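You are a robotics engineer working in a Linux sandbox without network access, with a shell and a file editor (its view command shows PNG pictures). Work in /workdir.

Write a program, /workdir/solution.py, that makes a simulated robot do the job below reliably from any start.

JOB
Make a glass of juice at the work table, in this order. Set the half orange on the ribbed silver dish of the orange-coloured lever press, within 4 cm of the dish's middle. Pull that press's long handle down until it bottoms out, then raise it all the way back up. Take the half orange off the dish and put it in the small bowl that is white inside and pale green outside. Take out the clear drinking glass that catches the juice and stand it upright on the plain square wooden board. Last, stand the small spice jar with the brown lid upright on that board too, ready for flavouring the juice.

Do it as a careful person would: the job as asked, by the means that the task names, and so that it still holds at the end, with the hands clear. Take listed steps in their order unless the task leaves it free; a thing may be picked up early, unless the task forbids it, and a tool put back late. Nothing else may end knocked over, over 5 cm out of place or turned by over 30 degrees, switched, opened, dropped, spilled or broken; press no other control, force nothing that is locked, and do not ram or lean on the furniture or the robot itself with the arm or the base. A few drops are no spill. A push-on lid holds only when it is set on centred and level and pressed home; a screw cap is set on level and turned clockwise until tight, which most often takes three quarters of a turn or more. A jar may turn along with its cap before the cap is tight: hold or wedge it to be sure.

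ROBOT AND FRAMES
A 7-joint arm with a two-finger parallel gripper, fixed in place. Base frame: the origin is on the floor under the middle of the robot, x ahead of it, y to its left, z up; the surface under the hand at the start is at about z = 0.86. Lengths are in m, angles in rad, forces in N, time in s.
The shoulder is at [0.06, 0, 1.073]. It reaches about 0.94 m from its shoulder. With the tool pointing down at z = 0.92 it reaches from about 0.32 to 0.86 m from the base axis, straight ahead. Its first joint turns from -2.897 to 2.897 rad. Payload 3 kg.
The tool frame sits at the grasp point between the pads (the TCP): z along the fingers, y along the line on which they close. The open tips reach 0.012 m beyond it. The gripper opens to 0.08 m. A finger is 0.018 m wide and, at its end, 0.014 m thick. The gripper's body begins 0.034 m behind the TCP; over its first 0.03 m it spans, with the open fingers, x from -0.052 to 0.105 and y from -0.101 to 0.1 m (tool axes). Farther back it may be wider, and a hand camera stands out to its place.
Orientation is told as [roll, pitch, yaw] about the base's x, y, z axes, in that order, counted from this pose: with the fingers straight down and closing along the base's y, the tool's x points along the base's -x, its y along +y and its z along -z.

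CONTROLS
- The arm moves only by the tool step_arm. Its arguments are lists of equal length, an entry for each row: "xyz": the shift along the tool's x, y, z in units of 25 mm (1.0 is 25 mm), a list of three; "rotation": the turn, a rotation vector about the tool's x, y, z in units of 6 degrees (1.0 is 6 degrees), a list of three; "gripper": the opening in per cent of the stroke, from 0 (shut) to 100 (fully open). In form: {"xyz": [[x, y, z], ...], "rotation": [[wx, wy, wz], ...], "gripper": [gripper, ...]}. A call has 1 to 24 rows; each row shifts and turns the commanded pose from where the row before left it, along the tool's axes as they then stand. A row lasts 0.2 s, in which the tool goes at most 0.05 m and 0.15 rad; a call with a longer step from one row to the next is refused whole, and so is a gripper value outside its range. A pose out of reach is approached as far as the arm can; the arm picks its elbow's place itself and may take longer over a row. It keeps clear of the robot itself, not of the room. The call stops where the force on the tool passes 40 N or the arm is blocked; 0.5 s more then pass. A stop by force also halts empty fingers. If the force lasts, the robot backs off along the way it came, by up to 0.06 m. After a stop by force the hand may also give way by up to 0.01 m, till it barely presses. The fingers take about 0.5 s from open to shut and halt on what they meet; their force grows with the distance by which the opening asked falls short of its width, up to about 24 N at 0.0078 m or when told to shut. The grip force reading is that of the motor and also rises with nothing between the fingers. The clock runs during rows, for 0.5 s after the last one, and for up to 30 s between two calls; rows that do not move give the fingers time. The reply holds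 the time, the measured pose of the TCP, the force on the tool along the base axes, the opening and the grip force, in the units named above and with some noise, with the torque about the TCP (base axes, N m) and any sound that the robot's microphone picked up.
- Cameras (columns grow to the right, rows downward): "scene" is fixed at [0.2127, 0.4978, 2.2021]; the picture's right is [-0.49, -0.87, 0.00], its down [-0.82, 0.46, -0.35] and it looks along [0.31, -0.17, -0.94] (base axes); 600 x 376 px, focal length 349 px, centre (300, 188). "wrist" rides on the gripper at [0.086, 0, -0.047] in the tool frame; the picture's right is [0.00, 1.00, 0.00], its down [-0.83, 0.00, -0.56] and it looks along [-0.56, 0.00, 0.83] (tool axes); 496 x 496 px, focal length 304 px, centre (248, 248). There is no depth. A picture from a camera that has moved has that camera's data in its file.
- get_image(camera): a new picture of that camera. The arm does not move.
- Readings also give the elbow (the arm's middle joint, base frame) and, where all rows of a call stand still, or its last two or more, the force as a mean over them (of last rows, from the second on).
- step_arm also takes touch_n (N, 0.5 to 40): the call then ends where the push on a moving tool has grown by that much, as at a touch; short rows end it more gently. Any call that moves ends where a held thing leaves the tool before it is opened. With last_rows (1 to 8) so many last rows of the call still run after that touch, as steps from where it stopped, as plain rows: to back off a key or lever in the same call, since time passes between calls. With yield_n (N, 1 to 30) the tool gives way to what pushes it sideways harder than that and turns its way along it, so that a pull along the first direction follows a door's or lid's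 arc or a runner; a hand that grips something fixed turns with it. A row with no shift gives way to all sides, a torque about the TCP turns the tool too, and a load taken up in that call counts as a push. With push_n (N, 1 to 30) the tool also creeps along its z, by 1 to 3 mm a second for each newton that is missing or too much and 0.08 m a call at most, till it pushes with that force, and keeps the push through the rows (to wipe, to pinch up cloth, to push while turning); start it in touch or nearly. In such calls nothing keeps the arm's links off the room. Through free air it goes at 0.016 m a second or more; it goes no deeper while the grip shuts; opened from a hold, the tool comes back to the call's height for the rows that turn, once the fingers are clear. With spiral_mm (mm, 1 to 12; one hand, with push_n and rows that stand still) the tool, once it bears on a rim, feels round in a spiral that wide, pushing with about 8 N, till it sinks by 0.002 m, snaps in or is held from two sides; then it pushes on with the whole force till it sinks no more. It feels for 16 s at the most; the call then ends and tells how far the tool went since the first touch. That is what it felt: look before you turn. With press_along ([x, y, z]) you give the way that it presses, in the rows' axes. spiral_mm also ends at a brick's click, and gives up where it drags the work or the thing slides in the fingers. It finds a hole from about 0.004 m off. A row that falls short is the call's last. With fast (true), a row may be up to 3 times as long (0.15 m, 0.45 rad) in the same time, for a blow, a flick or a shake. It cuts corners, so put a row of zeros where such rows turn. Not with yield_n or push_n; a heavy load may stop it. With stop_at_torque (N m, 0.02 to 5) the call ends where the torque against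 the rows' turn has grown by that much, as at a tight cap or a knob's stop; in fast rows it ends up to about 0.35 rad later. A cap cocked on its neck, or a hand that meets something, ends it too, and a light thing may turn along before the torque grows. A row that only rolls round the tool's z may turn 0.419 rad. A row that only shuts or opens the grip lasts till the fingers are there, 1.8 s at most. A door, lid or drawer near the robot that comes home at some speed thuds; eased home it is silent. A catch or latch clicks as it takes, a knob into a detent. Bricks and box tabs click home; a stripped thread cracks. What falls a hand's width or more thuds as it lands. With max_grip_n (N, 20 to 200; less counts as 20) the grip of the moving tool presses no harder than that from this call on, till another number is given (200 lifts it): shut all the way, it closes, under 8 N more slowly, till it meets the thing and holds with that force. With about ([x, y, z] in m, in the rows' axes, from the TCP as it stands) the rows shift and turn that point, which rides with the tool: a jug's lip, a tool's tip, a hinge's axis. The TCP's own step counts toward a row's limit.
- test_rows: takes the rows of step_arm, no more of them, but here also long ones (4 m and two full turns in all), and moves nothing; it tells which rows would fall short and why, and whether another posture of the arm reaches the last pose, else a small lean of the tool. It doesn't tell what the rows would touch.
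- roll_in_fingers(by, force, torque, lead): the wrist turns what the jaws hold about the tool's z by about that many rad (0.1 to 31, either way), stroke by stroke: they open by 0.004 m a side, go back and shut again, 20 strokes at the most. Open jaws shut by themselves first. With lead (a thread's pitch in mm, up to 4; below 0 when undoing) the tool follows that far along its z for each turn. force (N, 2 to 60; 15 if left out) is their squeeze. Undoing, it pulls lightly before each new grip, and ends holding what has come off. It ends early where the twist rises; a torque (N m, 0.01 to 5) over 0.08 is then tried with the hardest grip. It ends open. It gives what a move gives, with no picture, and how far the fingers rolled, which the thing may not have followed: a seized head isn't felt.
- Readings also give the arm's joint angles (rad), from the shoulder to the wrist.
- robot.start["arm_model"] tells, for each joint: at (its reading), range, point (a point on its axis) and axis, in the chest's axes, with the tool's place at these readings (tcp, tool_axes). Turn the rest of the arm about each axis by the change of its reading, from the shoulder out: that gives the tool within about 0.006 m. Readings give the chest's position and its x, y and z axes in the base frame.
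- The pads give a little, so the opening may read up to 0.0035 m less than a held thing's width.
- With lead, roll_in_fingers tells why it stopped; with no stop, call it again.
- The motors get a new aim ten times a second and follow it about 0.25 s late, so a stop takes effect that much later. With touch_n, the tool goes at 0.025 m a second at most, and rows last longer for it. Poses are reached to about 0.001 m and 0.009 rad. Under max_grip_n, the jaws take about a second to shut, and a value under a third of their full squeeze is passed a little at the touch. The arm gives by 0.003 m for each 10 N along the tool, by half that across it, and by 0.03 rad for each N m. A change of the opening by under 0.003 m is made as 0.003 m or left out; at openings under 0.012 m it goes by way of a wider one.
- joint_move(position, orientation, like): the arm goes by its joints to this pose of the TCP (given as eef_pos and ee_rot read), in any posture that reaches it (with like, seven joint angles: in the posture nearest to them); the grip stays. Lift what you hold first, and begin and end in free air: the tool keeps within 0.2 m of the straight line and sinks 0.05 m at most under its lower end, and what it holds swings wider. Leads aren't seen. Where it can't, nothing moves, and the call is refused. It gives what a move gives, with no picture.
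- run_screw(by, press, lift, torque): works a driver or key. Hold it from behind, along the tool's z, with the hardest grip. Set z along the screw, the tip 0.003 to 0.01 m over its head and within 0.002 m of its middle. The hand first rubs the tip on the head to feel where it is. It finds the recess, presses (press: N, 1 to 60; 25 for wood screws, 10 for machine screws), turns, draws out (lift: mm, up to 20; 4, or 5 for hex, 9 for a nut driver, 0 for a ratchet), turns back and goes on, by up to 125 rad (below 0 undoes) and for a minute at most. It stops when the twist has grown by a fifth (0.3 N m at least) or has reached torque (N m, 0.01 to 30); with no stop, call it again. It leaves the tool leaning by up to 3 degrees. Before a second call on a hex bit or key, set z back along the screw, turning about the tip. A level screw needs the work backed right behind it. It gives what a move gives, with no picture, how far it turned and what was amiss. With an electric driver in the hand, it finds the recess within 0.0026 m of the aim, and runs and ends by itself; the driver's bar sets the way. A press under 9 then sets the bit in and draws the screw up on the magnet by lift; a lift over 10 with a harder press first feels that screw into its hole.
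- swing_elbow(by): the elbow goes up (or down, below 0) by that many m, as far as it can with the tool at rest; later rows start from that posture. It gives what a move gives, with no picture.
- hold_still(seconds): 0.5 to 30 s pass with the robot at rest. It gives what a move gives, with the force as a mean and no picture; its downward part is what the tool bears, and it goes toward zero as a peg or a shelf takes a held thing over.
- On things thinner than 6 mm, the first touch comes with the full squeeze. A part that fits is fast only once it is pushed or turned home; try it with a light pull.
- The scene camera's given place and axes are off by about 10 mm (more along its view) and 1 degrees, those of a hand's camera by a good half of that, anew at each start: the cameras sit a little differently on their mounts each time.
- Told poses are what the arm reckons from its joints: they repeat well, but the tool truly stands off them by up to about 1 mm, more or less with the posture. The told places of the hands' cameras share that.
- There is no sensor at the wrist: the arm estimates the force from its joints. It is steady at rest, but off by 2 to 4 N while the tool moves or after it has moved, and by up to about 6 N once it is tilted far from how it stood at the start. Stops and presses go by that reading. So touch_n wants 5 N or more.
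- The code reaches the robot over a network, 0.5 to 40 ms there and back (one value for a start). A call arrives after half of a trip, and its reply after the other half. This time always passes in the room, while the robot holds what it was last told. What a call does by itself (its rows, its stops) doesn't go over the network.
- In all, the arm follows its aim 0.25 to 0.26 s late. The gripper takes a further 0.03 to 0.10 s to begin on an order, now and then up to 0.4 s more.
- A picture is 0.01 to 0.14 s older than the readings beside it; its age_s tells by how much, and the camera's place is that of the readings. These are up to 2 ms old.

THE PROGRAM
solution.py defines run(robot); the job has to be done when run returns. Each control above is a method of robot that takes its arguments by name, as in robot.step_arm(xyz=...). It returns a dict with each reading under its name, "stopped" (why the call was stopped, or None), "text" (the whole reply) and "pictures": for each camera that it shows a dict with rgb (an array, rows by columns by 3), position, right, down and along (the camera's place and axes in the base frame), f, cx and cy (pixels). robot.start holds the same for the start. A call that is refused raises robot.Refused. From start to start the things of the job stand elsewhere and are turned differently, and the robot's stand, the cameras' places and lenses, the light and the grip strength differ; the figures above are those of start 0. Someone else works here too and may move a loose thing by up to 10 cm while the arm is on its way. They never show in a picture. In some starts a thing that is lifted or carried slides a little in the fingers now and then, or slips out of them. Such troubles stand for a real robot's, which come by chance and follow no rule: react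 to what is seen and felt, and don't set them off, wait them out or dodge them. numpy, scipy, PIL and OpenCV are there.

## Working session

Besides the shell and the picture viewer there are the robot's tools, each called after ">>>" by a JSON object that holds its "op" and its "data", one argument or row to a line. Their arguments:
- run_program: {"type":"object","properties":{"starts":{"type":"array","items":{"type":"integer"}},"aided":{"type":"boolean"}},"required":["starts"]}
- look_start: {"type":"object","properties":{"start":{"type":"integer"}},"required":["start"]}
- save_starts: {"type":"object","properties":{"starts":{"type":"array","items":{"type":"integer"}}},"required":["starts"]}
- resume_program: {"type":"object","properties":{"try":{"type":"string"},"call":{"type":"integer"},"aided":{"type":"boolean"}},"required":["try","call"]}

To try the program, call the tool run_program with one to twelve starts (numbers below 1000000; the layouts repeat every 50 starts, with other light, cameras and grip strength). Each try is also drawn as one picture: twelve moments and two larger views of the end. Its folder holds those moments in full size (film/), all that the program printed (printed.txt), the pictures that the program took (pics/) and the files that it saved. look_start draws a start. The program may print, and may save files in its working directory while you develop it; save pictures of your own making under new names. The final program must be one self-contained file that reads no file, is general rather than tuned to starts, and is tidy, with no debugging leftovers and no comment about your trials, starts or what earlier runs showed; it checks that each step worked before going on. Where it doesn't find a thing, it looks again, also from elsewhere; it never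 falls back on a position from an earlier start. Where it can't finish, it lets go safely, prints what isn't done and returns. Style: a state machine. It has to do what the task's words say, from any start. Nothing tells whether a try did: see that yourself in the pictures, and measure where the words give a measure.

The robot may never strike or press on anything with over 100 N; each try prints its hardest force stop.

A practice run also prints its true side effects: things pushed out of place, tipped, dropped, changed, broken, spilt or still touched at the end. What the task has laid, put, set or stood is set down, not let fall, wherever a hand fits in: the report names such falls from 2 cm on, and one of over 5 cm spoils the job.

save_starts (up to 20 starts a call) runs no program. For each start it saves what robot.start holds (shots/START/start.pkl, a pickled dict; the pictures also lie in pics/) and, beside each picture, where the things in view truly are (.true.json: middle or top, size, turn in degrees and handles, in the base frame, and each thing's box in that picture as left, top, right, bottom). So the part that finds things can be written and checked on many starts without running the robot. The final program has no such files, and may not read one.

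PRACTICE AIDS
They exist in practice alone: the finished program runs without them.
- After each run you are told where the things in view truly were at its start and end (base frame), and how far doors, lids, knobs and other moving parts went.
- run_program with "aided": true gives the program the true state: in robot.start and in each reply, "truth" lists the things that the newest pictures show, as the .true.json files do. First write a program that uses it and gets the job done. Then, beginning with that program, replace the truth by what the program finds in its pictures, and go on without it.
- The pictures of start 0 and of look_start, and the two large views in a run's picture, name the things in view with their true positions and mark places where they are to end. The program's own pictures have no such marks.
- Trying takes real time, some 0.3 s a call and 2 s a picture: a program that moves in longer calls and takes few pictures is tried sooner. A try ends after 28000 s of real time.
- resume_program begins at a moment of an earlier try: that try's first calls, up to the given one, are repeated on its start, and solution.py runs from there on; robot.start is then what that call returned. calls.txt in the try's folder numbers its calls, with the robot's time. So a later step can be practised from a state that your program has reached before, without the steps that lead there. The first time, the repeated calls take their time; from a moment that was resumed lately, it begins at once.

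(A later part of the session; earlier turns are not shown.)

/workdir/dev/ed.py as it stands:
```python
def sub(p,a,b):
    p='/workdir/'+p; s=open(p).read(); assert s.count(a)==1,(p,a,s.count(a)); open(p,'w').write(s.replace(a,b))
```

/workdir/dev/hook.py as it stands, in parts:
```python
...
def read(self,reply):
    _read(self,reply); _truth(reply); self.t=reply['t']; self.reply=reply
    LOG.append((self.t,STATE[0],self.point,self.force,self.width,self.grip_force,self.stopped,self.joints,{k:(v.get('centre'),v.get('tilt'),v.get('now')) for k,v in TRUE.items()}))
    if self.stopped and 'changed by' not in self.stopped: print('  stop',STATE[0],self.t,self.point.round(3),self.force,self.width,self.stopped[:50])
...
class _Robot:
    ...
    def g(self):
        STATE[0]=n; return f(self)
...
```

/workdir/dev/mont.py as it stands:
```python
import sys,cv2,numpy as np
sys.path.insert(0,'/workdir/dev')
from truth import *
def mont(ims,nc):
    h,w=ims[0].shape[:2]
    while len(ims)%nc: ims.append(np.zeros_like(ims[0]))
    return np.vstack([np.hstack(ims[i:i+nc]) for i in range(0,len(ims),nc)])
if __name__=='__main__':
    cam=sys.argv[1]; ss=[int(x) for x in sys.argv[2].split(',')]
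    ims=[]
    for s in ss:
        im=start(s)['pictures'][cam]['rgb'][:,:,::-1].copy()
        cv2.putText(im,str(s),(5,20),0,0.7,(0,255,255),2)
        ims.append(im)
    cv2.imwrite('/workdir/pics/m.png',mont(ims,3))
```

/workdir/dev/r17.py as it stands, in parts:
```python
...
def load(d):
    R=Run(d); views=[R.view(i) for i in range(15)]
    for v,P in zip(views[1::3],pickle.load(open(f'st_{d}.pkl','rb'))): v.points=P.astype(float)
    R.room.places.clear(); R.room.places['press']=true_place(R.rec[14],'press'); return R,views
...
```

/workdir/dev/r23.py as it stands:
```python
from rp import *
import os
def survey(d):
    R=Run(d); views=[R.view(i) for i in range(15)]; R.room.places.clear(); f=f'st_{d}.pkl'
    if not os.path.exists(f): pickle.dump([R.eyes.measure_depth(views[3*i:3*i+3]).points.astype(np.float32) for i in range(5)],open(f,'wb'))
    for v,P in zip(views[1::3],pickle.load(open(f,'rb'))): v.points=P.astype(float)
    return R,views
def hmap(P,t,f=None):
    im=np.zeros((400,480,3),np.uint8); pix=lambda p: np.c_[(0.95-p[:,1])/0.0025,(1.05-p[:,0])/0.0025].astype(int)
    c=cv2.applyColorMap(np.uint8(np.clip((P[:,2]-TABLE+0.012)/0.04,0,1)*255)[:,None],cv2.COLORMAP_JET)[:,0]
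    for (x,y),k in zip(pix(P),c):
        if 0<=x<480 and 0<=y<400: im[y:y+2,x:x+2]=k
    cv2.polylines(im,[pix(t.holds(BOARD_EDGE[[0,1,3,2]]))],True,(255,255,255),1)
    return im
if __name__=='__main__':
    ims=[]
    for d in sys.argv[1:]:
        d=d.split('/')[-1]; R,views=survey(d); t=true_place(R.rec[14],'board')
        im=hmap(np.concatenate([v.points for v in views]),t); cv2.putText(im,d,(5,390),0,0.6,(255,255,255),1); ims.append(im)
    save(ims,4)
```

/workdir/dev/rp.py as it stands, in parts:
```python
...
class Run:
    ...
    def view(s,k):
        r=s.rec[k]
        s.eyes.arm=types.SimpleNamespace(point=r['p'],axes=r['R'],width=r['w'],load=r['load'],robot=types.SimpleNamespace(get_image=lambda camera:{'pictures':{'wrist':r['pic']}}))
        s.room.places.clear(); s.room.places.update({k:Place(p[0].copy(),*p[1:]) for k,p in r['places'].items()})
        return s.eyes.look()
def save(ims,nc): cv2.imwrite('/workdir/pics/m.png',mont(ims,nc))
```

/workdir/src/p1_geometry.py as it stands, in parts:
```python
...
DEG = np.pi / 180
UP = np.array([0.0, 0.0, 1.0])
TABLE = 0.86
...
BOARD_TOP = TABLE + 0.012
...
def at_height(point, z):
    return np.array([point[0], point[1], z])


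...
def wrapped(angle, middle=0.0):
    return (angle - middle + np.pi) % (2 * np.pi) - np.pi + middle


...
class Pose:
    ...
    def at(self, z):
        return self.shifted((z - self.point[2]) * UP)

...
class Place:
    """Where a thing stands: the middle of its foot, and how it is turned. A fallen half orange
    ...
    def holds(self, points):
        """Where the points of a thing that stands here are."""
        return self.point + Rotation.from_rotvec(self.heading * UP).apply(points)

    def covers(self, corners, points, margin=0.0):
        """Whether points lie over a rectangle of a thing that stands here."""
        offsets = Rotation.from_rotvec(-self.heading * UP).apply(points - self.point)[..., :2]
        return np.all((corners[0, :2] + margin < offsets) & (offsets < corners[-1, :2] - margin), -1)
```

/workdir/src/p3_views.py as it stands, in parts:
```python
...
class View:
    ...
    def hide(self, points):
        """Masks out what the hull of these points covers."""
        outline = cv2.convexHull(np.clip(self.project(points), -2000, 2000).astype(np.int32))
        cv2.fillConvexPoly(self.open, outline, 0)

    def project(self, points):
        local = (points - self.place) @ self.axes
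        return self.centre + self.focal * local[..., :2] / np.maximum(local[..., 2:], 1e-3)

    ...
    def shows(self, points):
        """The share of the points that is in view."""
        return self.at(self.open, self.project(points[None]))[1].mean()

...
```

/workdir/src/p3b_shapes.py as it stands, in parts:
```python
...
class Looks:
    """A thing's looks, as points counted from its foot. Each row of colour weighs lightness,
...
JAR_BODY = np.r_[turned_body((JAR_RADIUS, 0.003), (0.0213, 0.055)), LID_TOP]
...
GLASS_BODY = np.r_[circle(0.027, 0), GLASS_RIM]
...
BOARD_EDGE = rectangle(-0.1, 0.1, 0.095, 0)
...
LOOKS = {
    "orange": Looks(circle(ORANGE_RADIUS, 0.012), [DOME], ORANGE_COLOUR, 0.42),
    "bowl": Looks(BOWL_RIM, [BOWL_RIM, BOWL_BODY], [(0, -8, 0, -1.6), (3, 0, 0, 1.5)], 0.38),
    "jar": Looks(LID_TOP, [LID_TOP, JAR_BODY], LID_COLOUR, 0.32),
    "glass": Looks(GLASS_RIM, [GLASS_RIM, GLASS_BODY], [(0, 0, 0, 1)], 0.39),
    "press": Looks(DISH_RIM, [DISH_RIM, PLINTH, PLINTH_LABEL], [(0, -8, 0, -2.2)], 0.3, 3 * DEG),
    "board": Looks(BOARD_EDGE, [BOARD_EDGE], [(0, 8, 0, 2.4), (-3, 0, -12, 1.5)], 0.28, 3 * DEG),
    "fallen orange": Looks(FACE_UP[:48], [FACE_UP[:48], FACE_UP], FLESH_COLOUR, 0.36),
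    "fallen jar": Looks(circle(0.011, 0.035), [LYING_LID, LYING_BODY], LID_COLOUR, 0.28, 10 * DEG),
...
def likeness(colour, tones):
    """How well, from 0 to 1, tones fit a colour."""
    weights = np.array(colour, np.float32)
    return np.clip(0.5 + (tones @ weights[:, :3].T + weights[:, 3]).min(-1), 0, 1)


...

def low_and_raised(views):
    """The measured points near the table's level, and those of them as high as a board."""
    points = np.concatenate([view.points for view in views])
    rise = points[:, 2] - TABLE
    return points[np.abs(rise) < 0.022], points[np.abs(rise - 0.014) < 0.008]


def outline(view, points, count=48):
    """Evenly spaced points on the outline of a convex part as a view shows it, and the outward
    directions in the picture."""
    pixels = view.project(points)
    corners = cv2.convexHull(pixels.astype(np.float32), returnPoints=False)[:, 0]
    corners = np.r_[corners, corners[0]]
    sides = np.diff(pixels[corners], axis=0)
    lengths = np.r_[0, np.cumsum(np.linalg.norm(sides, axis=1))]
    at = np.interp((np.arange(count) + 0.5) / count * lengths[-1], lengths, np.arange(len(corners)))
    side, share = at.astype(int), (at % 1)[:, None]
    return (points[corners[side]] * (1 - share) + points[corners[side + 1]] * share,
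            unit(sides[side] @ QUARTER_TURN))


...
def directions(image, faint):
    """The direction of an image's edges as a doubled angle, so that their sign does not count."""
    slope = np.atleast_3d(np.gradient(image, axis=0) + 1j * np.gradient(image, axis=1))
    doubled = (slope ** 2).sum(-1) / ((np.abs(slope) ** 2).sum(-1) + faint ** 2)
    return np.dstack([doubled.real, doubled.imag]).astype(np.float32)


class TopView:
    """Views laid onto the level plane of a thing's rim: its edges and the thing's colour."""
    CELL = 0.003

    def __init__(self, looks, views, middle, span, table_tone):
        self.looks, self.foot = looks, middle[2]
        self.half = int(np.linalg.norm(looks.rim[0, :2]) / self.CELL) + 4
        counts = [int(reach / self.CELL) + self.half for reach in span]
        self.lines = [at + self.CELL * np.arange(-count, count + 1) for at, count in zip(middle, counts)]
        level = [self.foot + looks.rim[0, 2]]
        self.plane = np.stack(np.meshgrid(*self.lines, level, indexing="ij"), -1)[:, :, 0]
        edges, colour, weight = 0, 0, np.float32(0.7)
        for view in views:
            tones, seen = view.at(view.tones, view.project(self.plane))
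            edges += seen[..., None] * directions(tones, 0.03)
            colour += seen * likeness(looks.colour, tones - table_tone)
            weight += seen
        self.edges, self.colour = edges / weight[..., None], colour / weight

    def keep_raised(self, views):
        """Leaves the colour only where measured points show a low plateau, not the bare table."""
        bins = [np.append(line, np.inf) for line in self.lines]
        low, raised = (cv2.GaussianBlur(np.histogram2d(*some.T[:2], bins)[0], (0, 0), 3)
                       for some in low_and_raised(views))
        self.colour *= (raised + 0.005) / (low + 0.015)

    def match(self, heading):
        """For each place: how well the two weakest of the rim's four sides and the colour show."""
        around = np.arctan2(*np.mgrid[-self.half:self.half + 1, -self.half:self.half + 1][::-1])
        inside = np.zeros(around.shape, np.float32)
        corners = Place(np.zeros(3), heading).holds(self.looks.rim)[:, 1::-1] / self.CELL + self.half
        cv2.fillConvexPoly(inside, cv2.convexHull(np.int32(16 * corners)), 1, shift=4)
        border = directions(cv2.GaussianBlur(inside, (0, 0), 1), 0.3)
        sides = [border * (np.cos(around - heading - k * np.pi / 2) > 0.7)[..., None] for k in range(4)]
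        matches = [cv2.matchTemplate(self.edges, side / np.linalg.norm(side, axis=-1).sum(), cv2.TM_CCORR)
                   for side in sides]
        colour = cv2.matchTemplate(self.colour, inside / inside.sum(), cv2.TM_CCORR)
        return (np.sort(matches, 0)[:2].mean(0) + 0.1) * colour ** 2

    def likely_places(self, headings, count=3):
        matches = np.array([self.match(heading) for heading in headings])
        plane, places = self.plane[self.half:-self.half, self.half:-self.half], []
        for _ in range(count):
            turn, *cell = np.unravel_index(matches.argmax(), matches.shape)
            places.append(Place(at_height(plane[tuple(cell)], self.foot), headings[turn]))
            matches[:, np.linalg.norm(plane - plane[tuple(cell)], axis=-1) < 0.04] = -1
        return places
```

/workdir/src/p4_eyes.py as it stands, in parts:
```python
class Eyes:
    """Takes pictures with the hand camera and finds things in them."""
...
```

View /workdir/pics/m.png

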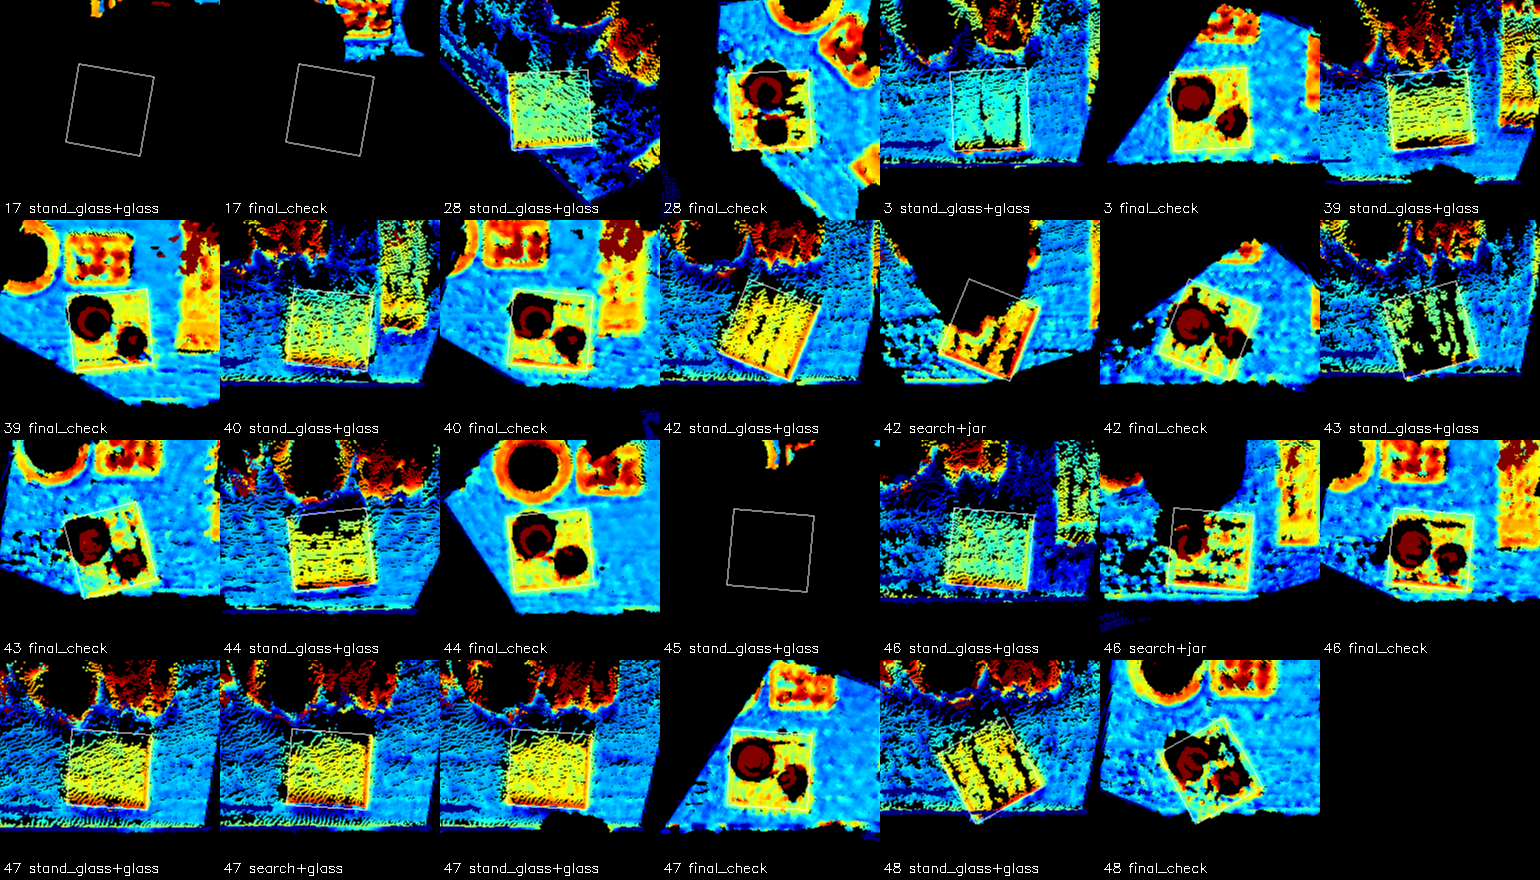

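```bash
cd /workdir/dev; cat > r26.py <<'E'
# cache the colour maps too
from r23 import *
B=pickle.load(open('B.pkl','rb')); out=[]; last=None
TopView.CELL=0.004
for d,st,ks,P,p,h in B:
    if d!=last: R=Run(d); last=d
    V=[R.view(k) for k in ks]
    if st!='survey' and max(v.shows(Place(p,h).holds(BOARD_EDGE)) for v in V)<0.5: continue
    mid,span=(at_height(Eyes.TABLE_MIDDLE,BOARD_TOP),Eyes.TABLE_SPAN) if st=='survey' else (p+[0.03,-0.02,0],(0.2,0.2))
    T=TopView(LOOKS['board'],V,mid,span,R.eyes.table_tone)
    out.append(dict(d=d,st=st,ks=ks,P=P,p=p,h=h,lines=T.lines,half=T.half,colour=T.colour.astype(np.float32),edges=T.edges.astype(np.float16)))
pickle.dump(out,open('B2.pkl','wb')); print(len(out))
E
time python r26.py
cat > r27.py <<'E'
from rp import *
import time
B=pickle.load(open('B2.pkl','rb')); C=0.004
def maps(b,H):
    P=np.concatenate(b['P']).astype(float); rise=P[:,2]-TABLE; P=P[np.abs(rise-0.004)<0.024]; rise=np.clip(P[:,2]-TABLE,-0.008,0.014)
    bins=[np.append(l,np.inf)-C/2 for l in b['lines']]
    n,s=(cv2.GaussianBlur(np.histogram2d(*P.T[:2],bins,weights=w)[0].astype(np.float32),(0,0),1) for w in (None,rise))
    return n/(n+0.2),s/(n+0.2)
def score(b,heading,W,S):
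    H=b['half']; g=np.mgrid[-H:H+1,-H:H+1]*C; u=np.cos(heading)*g[0]+np.sin(heading)*g[1]; v=-np.sin(heading)*g[0]+np.cos(heading)*g[1]
    r=np.maximum(abs(u),abs(v))
    def mean(m,prior=0,k=0.1):
        m=(m/m.sum()).astype(np.float32); return (cv2.matchTemplate(S,m,cv2.TM_CCORR)+k*prior)/(cv2.matchTemplate(W,m,cv2.TM_CCORR)+k)
    ring=mean((r>0.0975)&(r<0.125)); q=np.array([mean((r<0.0975)&(a*u>0)&(c*v>0),ring) for a in(1,-1) for c in (1,-1)])
    m=(r<0.0975).astype(np.float32); col=cv2.matchTemplate(b['colour'],m/m.sum(),cv2.TM_CCORR)
    return ((q.min(0)+q.mean(0))/2-ring)/0.012*col**POW
POW=2
if __name__=='__main__':
  res={}
  for b in B:
    W,S=maps(b,0); hs=np.arange(0,90,5)*DEG; M=np.array([score(b,h,W,S) for h in hs]); H=b['half']
    X,Y=np.meshgrid(b['lines'][0][H:-H],b['lines'][1][H:-H],indexing='ij'); D=np.hypot(X-b['p'][0],Y-b['p'][1]); m=M.max(0)
    near=np.where(D<0.1,m,-9); i=np.unravel_index(near.argmax(),m.shape); neg=np.where(D>0.13,m,-9); j=np.unravel_index(neg.argmax(),m.shape)
    dh=abs(wrapped(4*(hs[M[:,i[0],i[1]].argmax()]-b['h']))/4/DEG)
    res.setdefault(b['st'],[]).append((near.max(),D[i]*1000,dh,neg.max()))
    if near.max()-neg.max()<0.2 or D[i]>0.014: print(b['d'],b['st'],np.round(res[b['st']][-1],2),np.round([X[j],Y[j]],2))
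  for k,v in res.items():
    v=np.array(v); print(k,len(v),'pos',np.sort(v[:,0])[:4].round(2),'err',np.median(v[:,1]).round(),np.sort(v[:,1])[-3:].round(),'dh',np.sort(v[:,2])[-2:].round(),'neg',np.sort(v[:,3])[-4:].round(2))
E
time python r27.py
```

```text
111
028_start30 final_check [ 0.36 18.44  0.    0.28] [ 0.84 -0.11]
028_start41 survey [ 0.48 10.    6.    0.51] [ 0.83 -0.19]
028_start41 final_check [0.36 2.   1.   0.2 ] [0.53 0.3 ]
028_start5 survey [0.51 6.71 2.   0.5 ] [ 0.78 -0.19]
028_start7 survey [0.43 5.66 1.   0.46] [ 0.78 -0.18]
028_start7 final_check [ 0.35 10.    1.    0.31] [0.59 0.52]
029_start10 survey [ 0.39 36.5  13.    0.45] [ 0.78 -0.19]
029_start10 final_check [ 0.36 16.12  3.    0.26] [0.61 0.53]
029_start10 search [ 0.31 10.77  2.    0.25] [0.61 0.53]
029_start10 final_check [ 0.36 10.77  3.    0.24] [0.61 0.54]
029_start11 survey [ 0.41 11.18  0.    0.49] [ 0.78 -0.23]
029_start11 search+jar [ 0.39 15.62  0.    0.46] [0.62 0.49]
029_start11 final_check [ 0.32 10.77  0.    0.21] [0.6  0.48]
029_start11 search [ 0.35 12.81  0.    0.21] [0.6  0.47]
029_start11 final_check [0.36 4.47 5.   0.21] [0.61 0.52]
029_start11 final_check [0.35 2.   5.   0.32] [0.6  0.48]
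029_start12 survey [0.46 2.83 2.   0.51] [ 0.83 -0.19]
029_start12 final_check [ 0.34 12.17  2.    0.24] [0.53 0.29]
029_start13 survey [ 0.48 14.    3.    0.46] [ 0.78 -0.19]
029_start15 survey [0.48 2.83 0.   0.47] [ 0.78 -0.18]
029_start15 final_check [ 0.37 10.    5.    0.3 ] [0.62 0.54]
029_start16 survey [0.33 7.62 4.   0.42] [ 0.78 -0.19]
029_start16 final_check [ 0.29 10.77  1.    0.12] [0.58 0.51]
029_start19 survey [0.45 4.24 6.   0.4 ] [0.62 0.5 ]
029_start19 final_check [0.3  2.   4.   0.22] [0.48 0.25]
029_start21 survey [0.44 5.39 6.   0.48] [ 0.77 -0.19]
029_start21 final_check [0.26 8.25 1.   0.13] [0.59 0.54]
029_start22 survey [0.55 2.24 1.   0.41] [ 0.78 -0.19]
029_start23 survey [0.46 2.24 3.   0.45] [ 0.78 -0.14]
029_start23 final_check [0.31 7.21 2.   0.12] [0.59 0.64]
029_start23 final_check [0.3 6.  3.  0.1] [0.59 0.65]
029_start25 survey [0.49 6.   1.   0.44] [ 0.78 -0.18]
029_start25 final_check [0.34 4.47 1.   0.17] [0.6  0.54]
029_start8 survey [0.49 8.54 3.   0.43] [ 0.78 -0.18]
029_start8 final_check [ 0.29 35.61  3.    0.27] [0.61 0.53]
030_start26 survey [0.49 7.81 2.   0.46] [ 0.78 -0.14]
030_start27 survey [ 0.46 11.31  1.    0.52] [ 0.83 -0.19]
030_start29 survey [ 0.45 13.04  2.    0.56] [ 0.83 -0.24]
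030_start32 survey [0.49 7.07 6.   0.44] [ 0.38 -0.72]
030_start33 survey [0.46 5.39 3.   0.43] [ 0.79 -0.19]
031_start26 survey [0.53 2.24 2.   0.48] [ 0.78 -0.13]
031_start26 search+jar [0.41 6.   2.   0.31] [0.6 0.6]
031_start26 final_check [0.39 4.47 2.   0.24] [0.6  0.59]
031_start32 survey [0.54 1.41 6.   0.44] [ 0.79 -0.08]
031_start32 search+jar [ 0.26 45.65 11.    0.15] [ 0.48 -0.12]
031_start32 final_check [ 0.35 14.56  6.    0.25] [ 0.77 -0.09]
032_start13 survey [ 0.5  10.    3.    0.46] [ 0.78 -0.19]
032_start22 survey [0.43 2.24 1.   0.43] [0.62 0.54]
032_start22 search+glass [ 0.39 10.    1.    0.35] [0.6  0.55]
032_start22 final_check [ 0.26 14.    6.    0.28] [0.6  0.53]
032_start27 survey [0.46 8.94 1.   0.51] [ 0.83 -0.19]
032_start27 search+jar [0.42 4.47 1.   0.43] [0.67 0.55]
032_start27 final_check [0.35 7.21 1.   0.27] [0.66 0.54]
032_start29 survey [ 0.55 11.4   2.    0.54] [ 0.83 -0.24]
032_start29 final_check [ 0.3  16.12  2.    0.23] [0.66 0.48]
032_start33 survey [0.47 2.24 3.   0.42] [ 0.78 -0.18]
032_start33 search+glass [0.46 6.   3.   0.27] [0.6  0.56]
032_start33 final_check [ 0.38 13.42  3.    0.26] [0.6  0.54]
032_start35 survey [ 0.44 10.2   4.    0.36] [0.61 0.55]
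032_start35 final_check [0.3  6.   4.   0.33] [0.6  0.55]
032_start37 survey [0.44 8.54 3.   0.48] [ 0.78 -0.14]
032_start37 search+glass [0.41 2.   8.   0.34] [0.62 0.58]
032_start37 final_check [0.33 7.21 2.   0.27] [0.62 0.58]
032_start38 survey [0.52 4.24 1.   0.48] [ 0.78 -0.18]
032_start38 final_check [0.34 4.47 1.   0.25] [0.6  0.52]
033_start17 survey [0.46 6.   0.   0.44] [ 0.79 -0.24]
033_start28 survey [0.54 2.24 3.   0.48] [ 0.45 -0.73]
033_start28 stand_glass+glass [0.4  4.47 2.   0.37] [ 0.87 -0.09]
033_start28 final_check [0.37 4.47 3.   0.23] [ 0.86 -0.09]
033_start3 survey [ 0.36 12.81  3.    0.43] [ 0.83 -0.14]
033_start3 stand_glass+glass [ 0.2  19.7   3.    0.36] [0.66 0.6 ]
033_start3 final_check [0.34 4.47 3.   0.23] [0.66 0.59]
033_start39 survey [ 0.54 13.04  5.    0.42] [ 0.78 -0.19]
033_start39 stand_glass+glass [ 0.39 10.77  0.    0.37] [0.63 0.56]
033_start39 final_check [ 0.29 14.56 10.    0.31] [0.59 0.53]
033_start40 survey [0.35 7.21 5.   0.52] [ 0.78 -0.18]
033_start40 stand_glass+glass [ 0.31 16.12  0.    0.31] [0.62 0.56]
033_start40 final_check [ 0.27 14.56 15.    0.31] [0.62 0.54]
033_start42 survey [0.48 3.16 2.   0.48] [ 0.78 -0.19]
033_start42 search+jar [ 0.38 18.44  2.    0.05] [0.61 0.48]
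033_start43 survey [0.24 8.25 4.   0.48] [ 0.78 -0.18]
033_start43 stand_glass+glass [ 0.31 12.81  1.    0.2 ] [0.59 0.56]
033_start43 final_check [ 0.29 16.12  5.    0.25] [0.59 0.54]
033_start44 survey [0.52 5.1  1.   0.49] [ 0.83 -0.44]
033_start44 stand_glass+glass [0.46 6.   1.   0.32] [0.68 0.3 ]
033_start44 final_check [ 0.34 10.    4.    0.28] [0.66 0.27]
033_start45 survey [ 0.35 11.4   5.    0.41] [0.62 0.55]
033_start46 survey [ 0.4  21.63  5.    0.43] [ 0.78 -0.13]
033_start46 stand_glass+glass [ 0.37 10.77  5.    0.3 ] [0.6 0.6]
033_start46 search+jar [ 0.38 10.    5.    0.27] [0.48 0.33]
033_start46 final_check [0.36 8.25 0.   0.27] [0.6  0.58]
033_start47 survey [0.51 3.16 4.   0.37] [0.62 0.54]
033_start47 stand_glass+glass [ 0.42 10.    4.    0.34] [0.62 0.54]
033_start47 search+glass [ 0.45 12.17  1.    0.31] [0.63 0.54]
033_start47 stand_glass+glass [ 0.47 12.17  1.    0.32] [0.63 0.54]
033_start47 final_check [ 0.36 18.87  4.    0.29] [0.62 0.53]
033_start48 survey [ 0.33 12.04  1.    0.38] [0.62 0.5 ]
033_start48 final_check [ 0.25 10.77  1.    0.25] [0.59 0.48]
survey 43 pos [0.24 0.33 0.33 0.35] err 7.0 [14. 22. 36.] dh [ 6. 13.] neg [0.52 0.52 0.54 0.56]
final_check 43 pos [0.25 0.26 0.26 0.27] err 7.0 [18. 19. 36.] dh [10. 15.] neg [0.31 0.31 0.32 0.33]
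search 3 pos [0.31 0.34 0.35] err 11.0 [ 4. 11. 13.] dh [0. 2.] neg [0.1  0.21 0.25]
search+jar 6 pos [0.26 0.38 0.38 0.39] err 13.0 [16. 18. 46.] dh [ 5. 11.] neg [0.27 0.31 0.43 0.46]
search+glass 5 pos [0.39 0.41 0.45 0.46] err 6.0 [ 6. 10. 12.] dh [3. 8.] neg [0.27 0.31 0.34 0.35]
stand_glass+glass 11 pos [0.2  0.31 0.31 0.37] err 11.0 [13. 16. 20.] dh [4. 5.] neg [0.34 0.36 0.37 0.37]
real	0m35.287s
user	0m30.565s
sys	0m4.959s

real	0m31.517s
user	0m31.069s
sys	0m0.310s
```

```bash
cd /workdir/dev; cat > r28.py <<'E'
from r23 import *
B=pickle.load(open('B.pkl','rb')); out=[]; last=None
TopView.CELL=0.004
for d,st,ks,P,p,h in B:
    if d!=last: R=Run(d); last=d
    V=[R.view(k) for k in ks]
    if st!='survey' and max(v.shows(Place(p,h).holds(BOARD_EDGE)) for v in V)<0.5: continue
    if st!='survey':
        for v in V:
            for n,body in (('glass',GLASS_BODY),('jar',JAR_BODY)):
                if n in R.room.places: v.hide(R.room.places[n].holds(body*[1.25,1.25,1.05]))
    mid,span=(at_height(Eyes.TABLE_MIDDLE,BOARD_TOP),Eyes.TABLE_SPAN) if st=='survey' else (p+[0.03,-0.02,0],(0.2,0.2))
    T=TopView(LOOKS['board'],V,mid,span,R.eyes.table_tone)
    busy=0; w=0; tone=0
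    for v in V:
        t,seen=v.at(v.tones,v.project(T.plane)); g=np.sqrt((np.gradient(t,axis=0)**2+np.gradient(t,axis=1)**2).sum(-1))
        busy=busy+g*seen; w=w+seen; tone=tone+seen[...,None]*(t-R.eyes.table_tone)
    out.append(dict(d=d,st=st,ks=ks,P=P,p=p,h=h,lines=T.lines,half=T.half,edges=T.edges.astype(np.float16),busy=(busy/np.maximum(w,1)).astype(np.float16),w=w.astype(np.uint8),tone=(tone/np.maximum(w,1)[...,None]).astype(np.float16)))
pickle.dump(out,open('B2.pkl','wb')); print(len(out))
E
python r28.py
cat > r29.py <<'E'
from rp import *
B=pickle.load(open('B2.pkl','rb')); ims=[]; rows=[]
for b in B:
    X,Y=np.meshgrid(*b['lines'],indexing='ij'); m=Place(b['p'],b['h']).covers(BOARD_EDGE,np.dstack([X,Y,0*X]),0.008)&(b['w']>0)
    rows.append((b['st']=='survey',*np.percentile(b['busy'][m].astype(float),[50,95]),*np.percentile(b['tone'][m].astype(float),[3,97],axis=0).T.ravel()))
    if b['st']=='survey' and b['d'] in('033_start45','033_start17','033_start3','029_start10'):
        g=np.uint8(np.clip(b['busy'].astype(float)/0.15,0,1)*255)[::-1,::-1]; ims.append(cv2.cvtColor(g,cv2.COLOR_GRAY2BGR))
        e=b['edges'].astype(float)[::-1,::-1]; ims.append(np.uint8(np.dstack([128+127*e[...,0],128+127*e[...,1],128+0*e[...,0]])))
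rows=np.array(rows)
for s in (1,0): print(s,'min',rows[rows[:,0]==s,1:].min(0).round(2),'med',np.median(rows[rows[:,0]==s,1:],0).round(2),'max',rows[rows[:,0]==s,1:].max(0).round(2))
save(ims,4)
E
python r29.py
```

```text
111Traceback (most recent call last):
  File "/workdir/dev/r29.py", line 4, in <module>
    X,Y=np.meshgrid(*b['lines'],indexing='ij'); m=Place(b['p'],b['h']).covers(BOARD_EDGE,np.dstack([X,Y,0*X]),0.008)&(b['w']>0)
                                                  ~~~~~~~~~~~~~~~~~~~~~~~~~~~^^^^^^^^^^^^^^^^^^^^^^^^^^^^^^^^^^^^^^^
  File "/workdir/src/p1_geometry.py", line 155, in covers
    offsets = Rotation.from_rotvec(-self.heading * UP).apply(points - self.point)[..., :2]
              ~~~~~~~~~~~~~~~~~~~~~~~~~~~~~~~~~~~~~~~~~~~~~~^^^^^^^^^^^^^^^^^^^^^
  File "scipy/spatial/transform/_rotation.pyx", line 2580, in scipy.spatial.transform._rotation.Rotation.apply
ValueError: Expected input of shape (3,) or (P, 3), got (351, 551, 3).
```

View /workdir/pics/m.png

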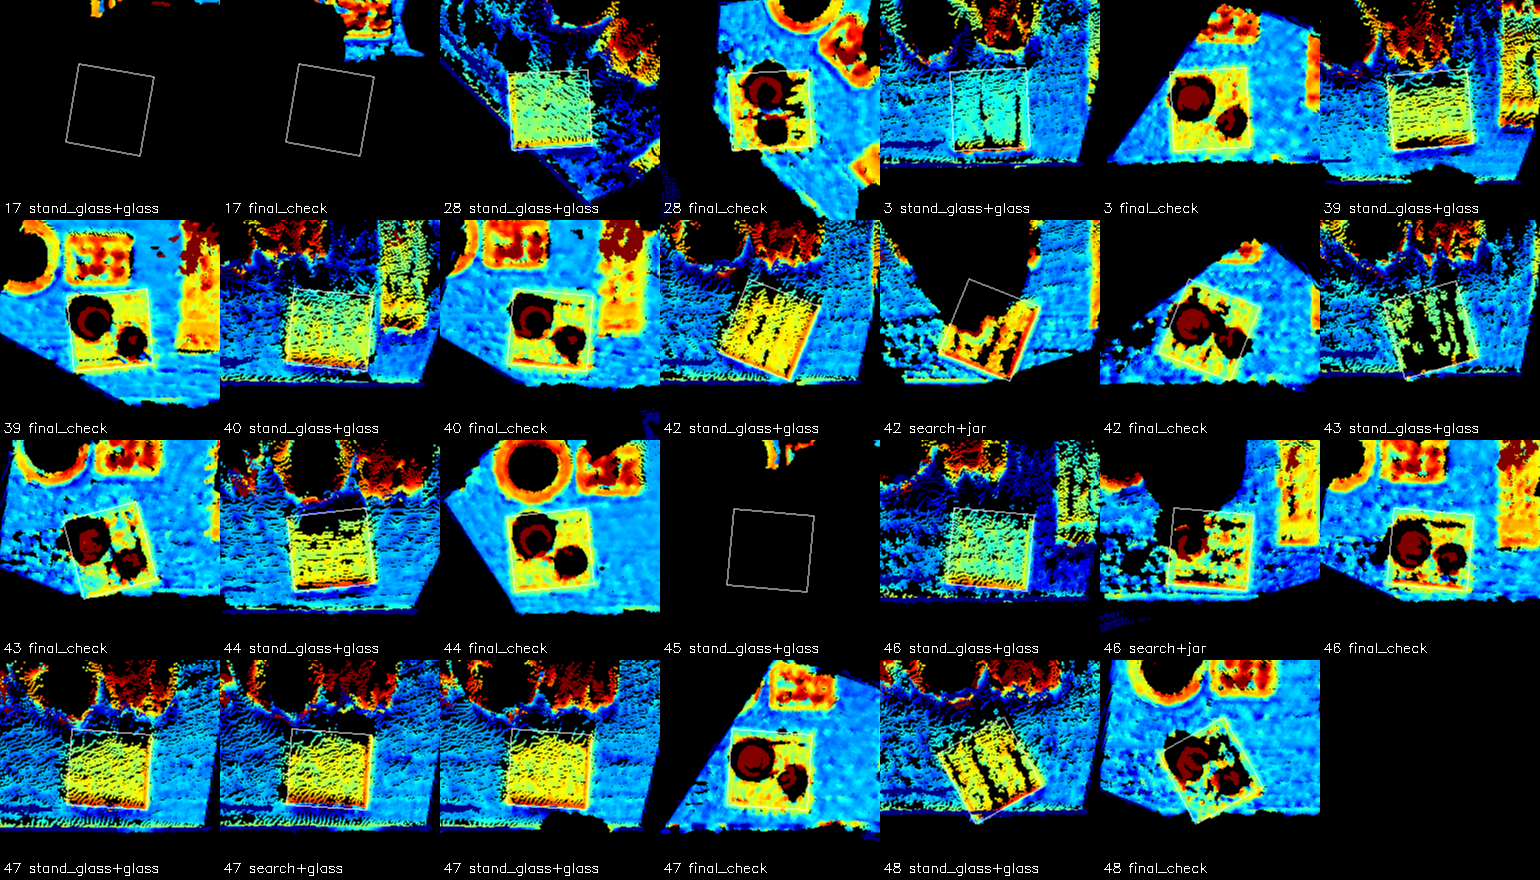

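```bash
cd /workdir/dev; sed -i 's/np.dstack(\[X,Y,0\*X\]),0.008)&/np.dstack([X,Y,0*X]).reshape(-1,3),0.008).reshape(X.shape)\&/' r29.py; sed -i "s/'033_start3','029_start10'/'033_start3'/; s/save(ims,4)/save(ims,2)/" r29.py; python r29.py
```

```text
1 min [ 0.02  0.03  0.03  0.11 -0.24 -0.13 -0.15 -0.08] med [ 0.02  0.04  0.13  0.19 -0.17 -0.08 -0.08 -0.03] max [ 0.03  0.05  0.22  0.28 -0.11 -0.02 -0.05 -0.01]
0 min [ 0.02  0.03 -0.36  0.08 -0.28 -0.11 -0.18 -0.06] med [ 0.03  0.08 -0.07  0.19 -0.17  0.04 -0.07  0.01] max [ 0.03  0.21  0.23  0.34 -0.09  0.17 -0.04  0.06]
```

View /workdir/pics/m.png

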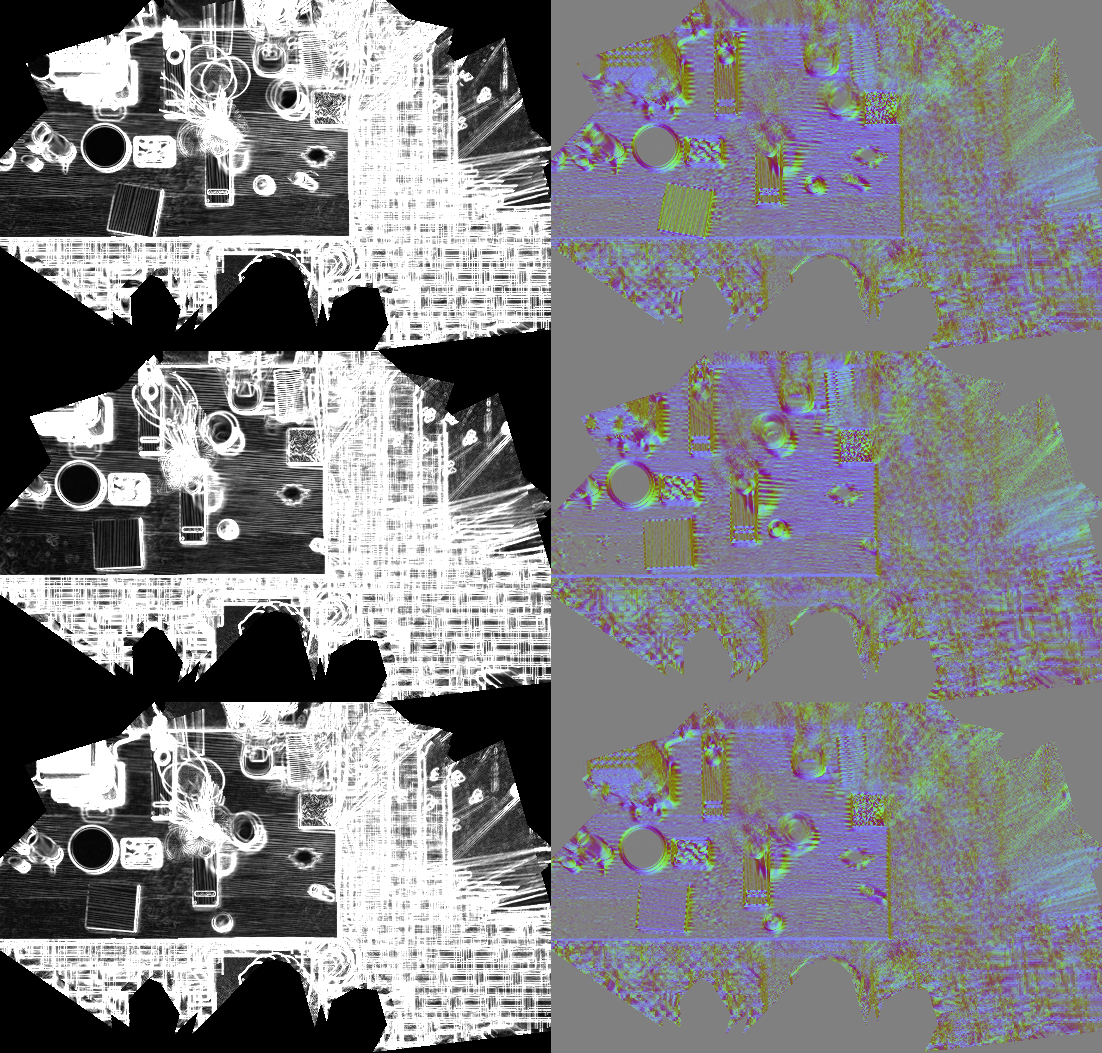

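```bash
cd /workdir/dev; cat > r30.py <<'E'
from rp import *
B=pickle.load(open('B2.pkl','rb')); ims=[]; rows={}
for b in B:
    X,Y=np.meshgrid(*b['lines'],indexing='ij'); P=np.dstack([X,Y,0*X]).reshape(-1,3); pl=Place(b['p'],b['h']); cov=lambda m: pl.covers(BOARD_EDGE,P,m).reshape(X.shape)
    ok=(b['w']>0)&(b['busy']<0.07); t=b['tone'].astype(float)
    rows.setdefault(b['st'],[]).append(np.median(t[cov(0.005)&ok],0)-np.median(t[cov(-0.035)&~cov(-0.008)&ok],0))
    if b['st']=='survey' and len(ims)<45:
        i,j=np.unravel_index(np.hypot(X-b['p'][0],Y-b['p'][1]).argmin(),X.shape)
        im=np.uint8(np.clip(128+(t-[0.1,-0.08,-0.04])*[400,-600,-1200],0,255)); im=cv2.getRectSubPix(im,(100,100),(float(j),float(i)))[::-1,::-1]; ims.append(cv2.resize(im,None,fx=1.5,fy=1.5))
for k,v in rows.items(): print(k,np.min(v,0).round(3),np.median(v,0).round(3),np.max(v,0).round(3))
save(ims,11)
E
python r30.py
```

```text
survey [ 0.047 -0.12  -0.087] [ 0.068 -0.071 -0.041] [ 0.114 -0.033 -0.021]
final_check [ 0.03  -0.128 -0.085] [ 0.062 -0.061 -0.034] [ 0.169 -0.031 -0.017]
search [ 0.062 -0.084 -0.042] [ 0.067 -0.077 -0.032] [ 0.105 -0.043 -0.022]
search+jar [ 0.054 -0.091 -0.054] [ 0.062 -0.081 -0.041] [ 0.077 -0.051 -0.024]
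search+glass [ 0.078 -0.109 -0.075] [ 0.09  -0.093 -0.047] [ 0.1   -0.085 -0.044]
stand_glass+glass [ 0.067 -0.108 -0.055] [ 0.08  -0.085 -0.036] [ 0.126 -0.05  -0.023]
```

View /workdir/pics/m.png

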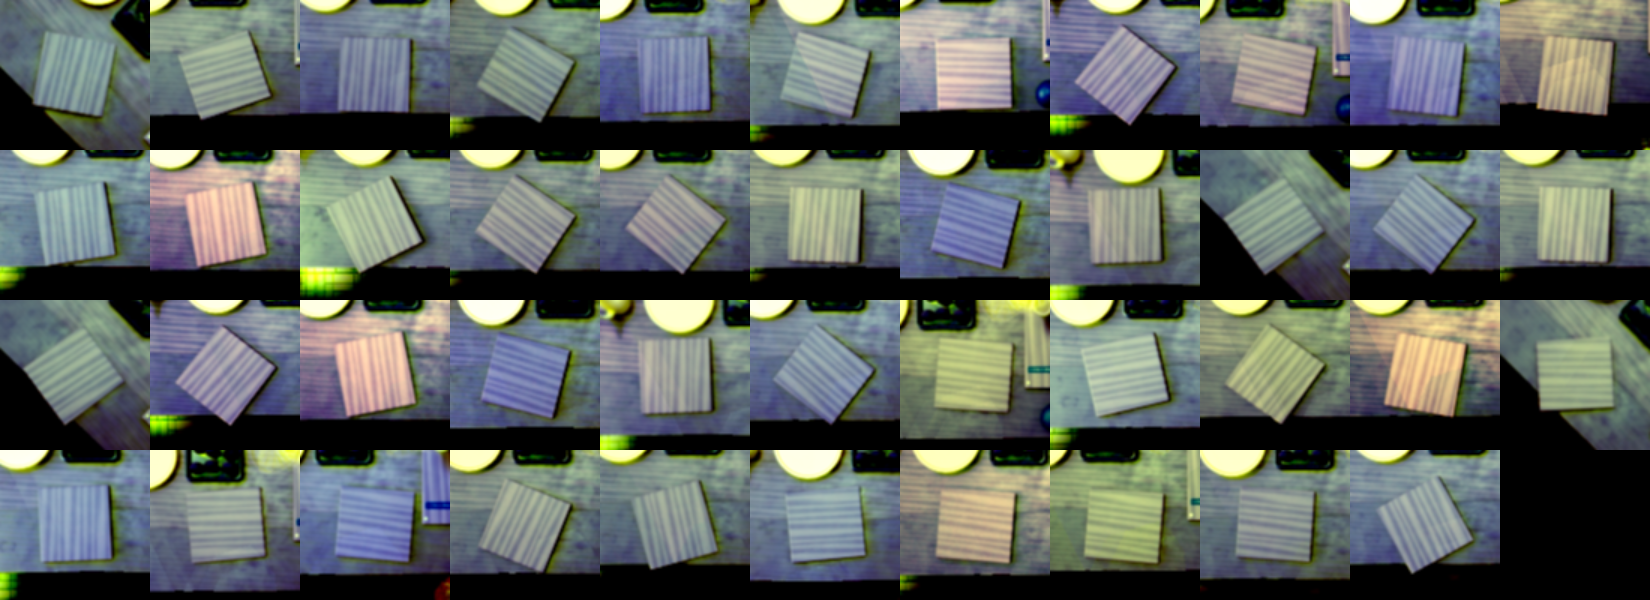

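```bash
cd /workdir/dev; cat > p1.py <<'E'
from ed import sub
sub('src/p3b_shapes.py','''    "board": Looks(BOARD_EDGE, [BOARD_EDGE], [(0, 8, 0, 2.4), (-3, 0, -12, 1.5)], 0.28, 3 * DEG),
''','')
s=open('/workdir/src/p3b_shapes.py').read()
a=s.index('def low_and_raised'); b=s.index('def outline(')
s=s[:a]+s[b:]
s=s[:s.index('class TopView:')]+'''class TopView:
    """Views laid onto a level plane, to be searched for shapes of a given radius."""
    CELL = 0.003

    def __init__(self, views, middle, span, radius):
        self.half = int(radius / self.CELL) + 4
        counts = [int(reach / self.CELL) + self.half for reach in span]
        lines = [at + self.CELL * np.arange(-count, count + 1) for at, count in zip(middle, counts)]
        self.plane = np.stack(np.meshgrid(*lines, middle[2:], indexing="ij"), -1)[:, :, 0]
        self.layers = [view.at(view.tones, view.project(self.plane)) for view in views]
        self.middles = self.plane[self.half:-self.half, self.half:-self.half]

    def mean(self, measure):
        """What a measure of the tones gives for each cell, over the views that show the cell."""
        total = sum(seen[..., None] * np.atleast_3d(measure(tones)) for tones, seen in self.layers)
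        return np.float32(total / (0.7 + sum(seen for _, seen in self.layers))[..., None])

    def stencil(self, rim, heading=0.0):
        """The inside of an outline, and the four sectors in which its sides lie."""
        around = np.arctan2(*np.mgrid[-self.half:self.half + 1, -self.half:self.half + 1][::-1])
        inside = np.zeros(around.shape, np.float32)
        corners = Place(np.zeros(3), heading).holds(rim)[:, 1::-1] / self.CELL + self.half
        cv2.fillConvexPoly(inside, cv2.convexHull(np.int32(16 * corners)), 1, shift=4)
        return inside, [np.cos(around - heading - k * np.pi / 2)[..., None] > 0.7 for k in range(4)]

    @staticmethod
    def match(image, stencil):
        """For each middle: the image's mean under the stencil."""
        weight = np.linalg.norm(np.atleast_3d(stencil), axis=-1).sum()
        return cv2.matchTemplate(image, np.float32(stencil / weight), cv2.TM_CCORR)


def likely_points(looks, views, middle, span, table_tone, count=3):
    """Where the colour of a round thing and even the weaker sides of its rim show best."""
    top = TopView(views, middle + looks.rim[0, 2] * UP, span, looks.rim[0, 0])
    inside, sectors = top.stencil(looks.rim)
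    edges, border = top.mean(lambda tones: directions(tones, 0.03)), directions(cv2.GaussianBlur(inside, (0, 0), 1), 0.3)
    sides = np.sort([top.match(edges, border * sector) for sector in sectors], 0)
    colour = top.match(top.mean(lambda tones: likeness(looks.colour, tones - table_tone)), inside)
    matches, points = (sides[:2].mean(0) + 0.1) * colour ** 2, []
    for _ in range(count):
        points.append(top.middles.reshape(-1, 3)[matches.argmax()])
        matches[np.linalg.norm(top.middles - points[-1], axis=-1) < 0.04] = -1
    return points


def slopes(image):
    return np.dstack(np.gradient(cv2.GaussianBlur(image, (0, 0), 1)))
'''
open('/workdir/src/p3b_shapes.py','w').write(s)
E
cp -r /workdir/src /workdir/dev/src_033; python p1.py
cat > r31.py <<'E'
from rp import *
import time
def board_scores(views,middle,span,PALE,CL,BUSY):
    top=TopView(views,at_height(middle,BOARD_TOP),span,0.14)
    def paling(tones):
        s=slopes(tones@np.float32(PALE)); return s/np.maximum(1,np.linalg.norm(s,axis=-1,keepdims=True)/CL)/CL
    pal=top.mean(paling)
    busy=top.mean(lambda tones: np.linalg.norm(slopes(tones),axis=-1)>BUSY)
    out=[]
    for h in np.arange(0,180,3)*DEG:
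        inside,sectors=top.stencil(BOARD_EDGE,h); border=slopes(inside)
        sides=np.sort([top.match(pal,border*s) for s in sectors],0)
        out.append((sides[0],sides.mean(0),top.match(busy,cv2.erode(inside,np.ones((7,7))))))
    return top,np.array(out,np.float16)
if __name__=='__main__':
  B=pickle.load(open('B.pkl','rb')); last=None; out=[]
  for d,st,ks,P,p,h in B:
    if d!=last: R=Run(d); last=d
    V=[R.view(k) for k in ks]
    if st!='survey' and max(v.shows(Place(p,h).holds(BOARD_EDGE)) for v in V)<0.5: continue
    if st!='survey':
        for v in V:
            for n,body in (('glass',GLASS_BODY),('jar',JAR_BODY)):
                if n in R.room.places: v.hide(R.room.places[n].holds(body*[1.25,1.25,1.05]))
    mid,span=(Eyes.TABLE_MIDDLE,Eyes.TABLE_SPAN) if st=='survey' else (p+[0.03,-0.02,0],(0.25,0.25))
    t0=time.process_time(); top,M=board_scores(V,mid,span,[1,-0.5,-1],0.03,0.05); t=time.process_time()-t0
    D=np.linalg.norm((top.middles-p)[...,:2],axis=-1); row=[]
    for wm,wb in ((1,0),(1,1),(1,2),(0.5,0),(0.5,1),(0.5,2),(0,2)):
        m=(wm*M[:,0].astype(np.float32)+(1-wm)*M[:,1]-wb*M[:,2]).max(0); near=np.where(D<0.06,m,-9); neg=np.where(D>0.025,m,-9)
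        row.append((near.max(),D.ravel()[near.argmax()]*1000,neg.max(),np.where(D>0.1,m,-9).max()))
    out.append((d,st,t,np.array(row)))
  pickle.dump(out,open('B3.pkl','wb'))
  for st in sorted({o[1] for o in out}):
    v=np.array([o[3] for o in out if o[1]==st]); print(st,len(v),np.mean([o[2] for o in out if o[1]==st]).round(1))
    for i in range(v.shape[1]): print('  ',i,'pos',np.sort(v[:,i,0])[:3].round(2),'err',np.sort(v[:,i,1])[-2:].round(),'margin',(v[:,i,0]-v[:,i,2]).min().round(2),'far',np.sort(v[:,i,3])[-3:].round(2))
E
time python r31.py
```

```text
Still running in the background as job /tmp/bash_jobs.1000/598b9bc3aca3 (pid 9370).
```

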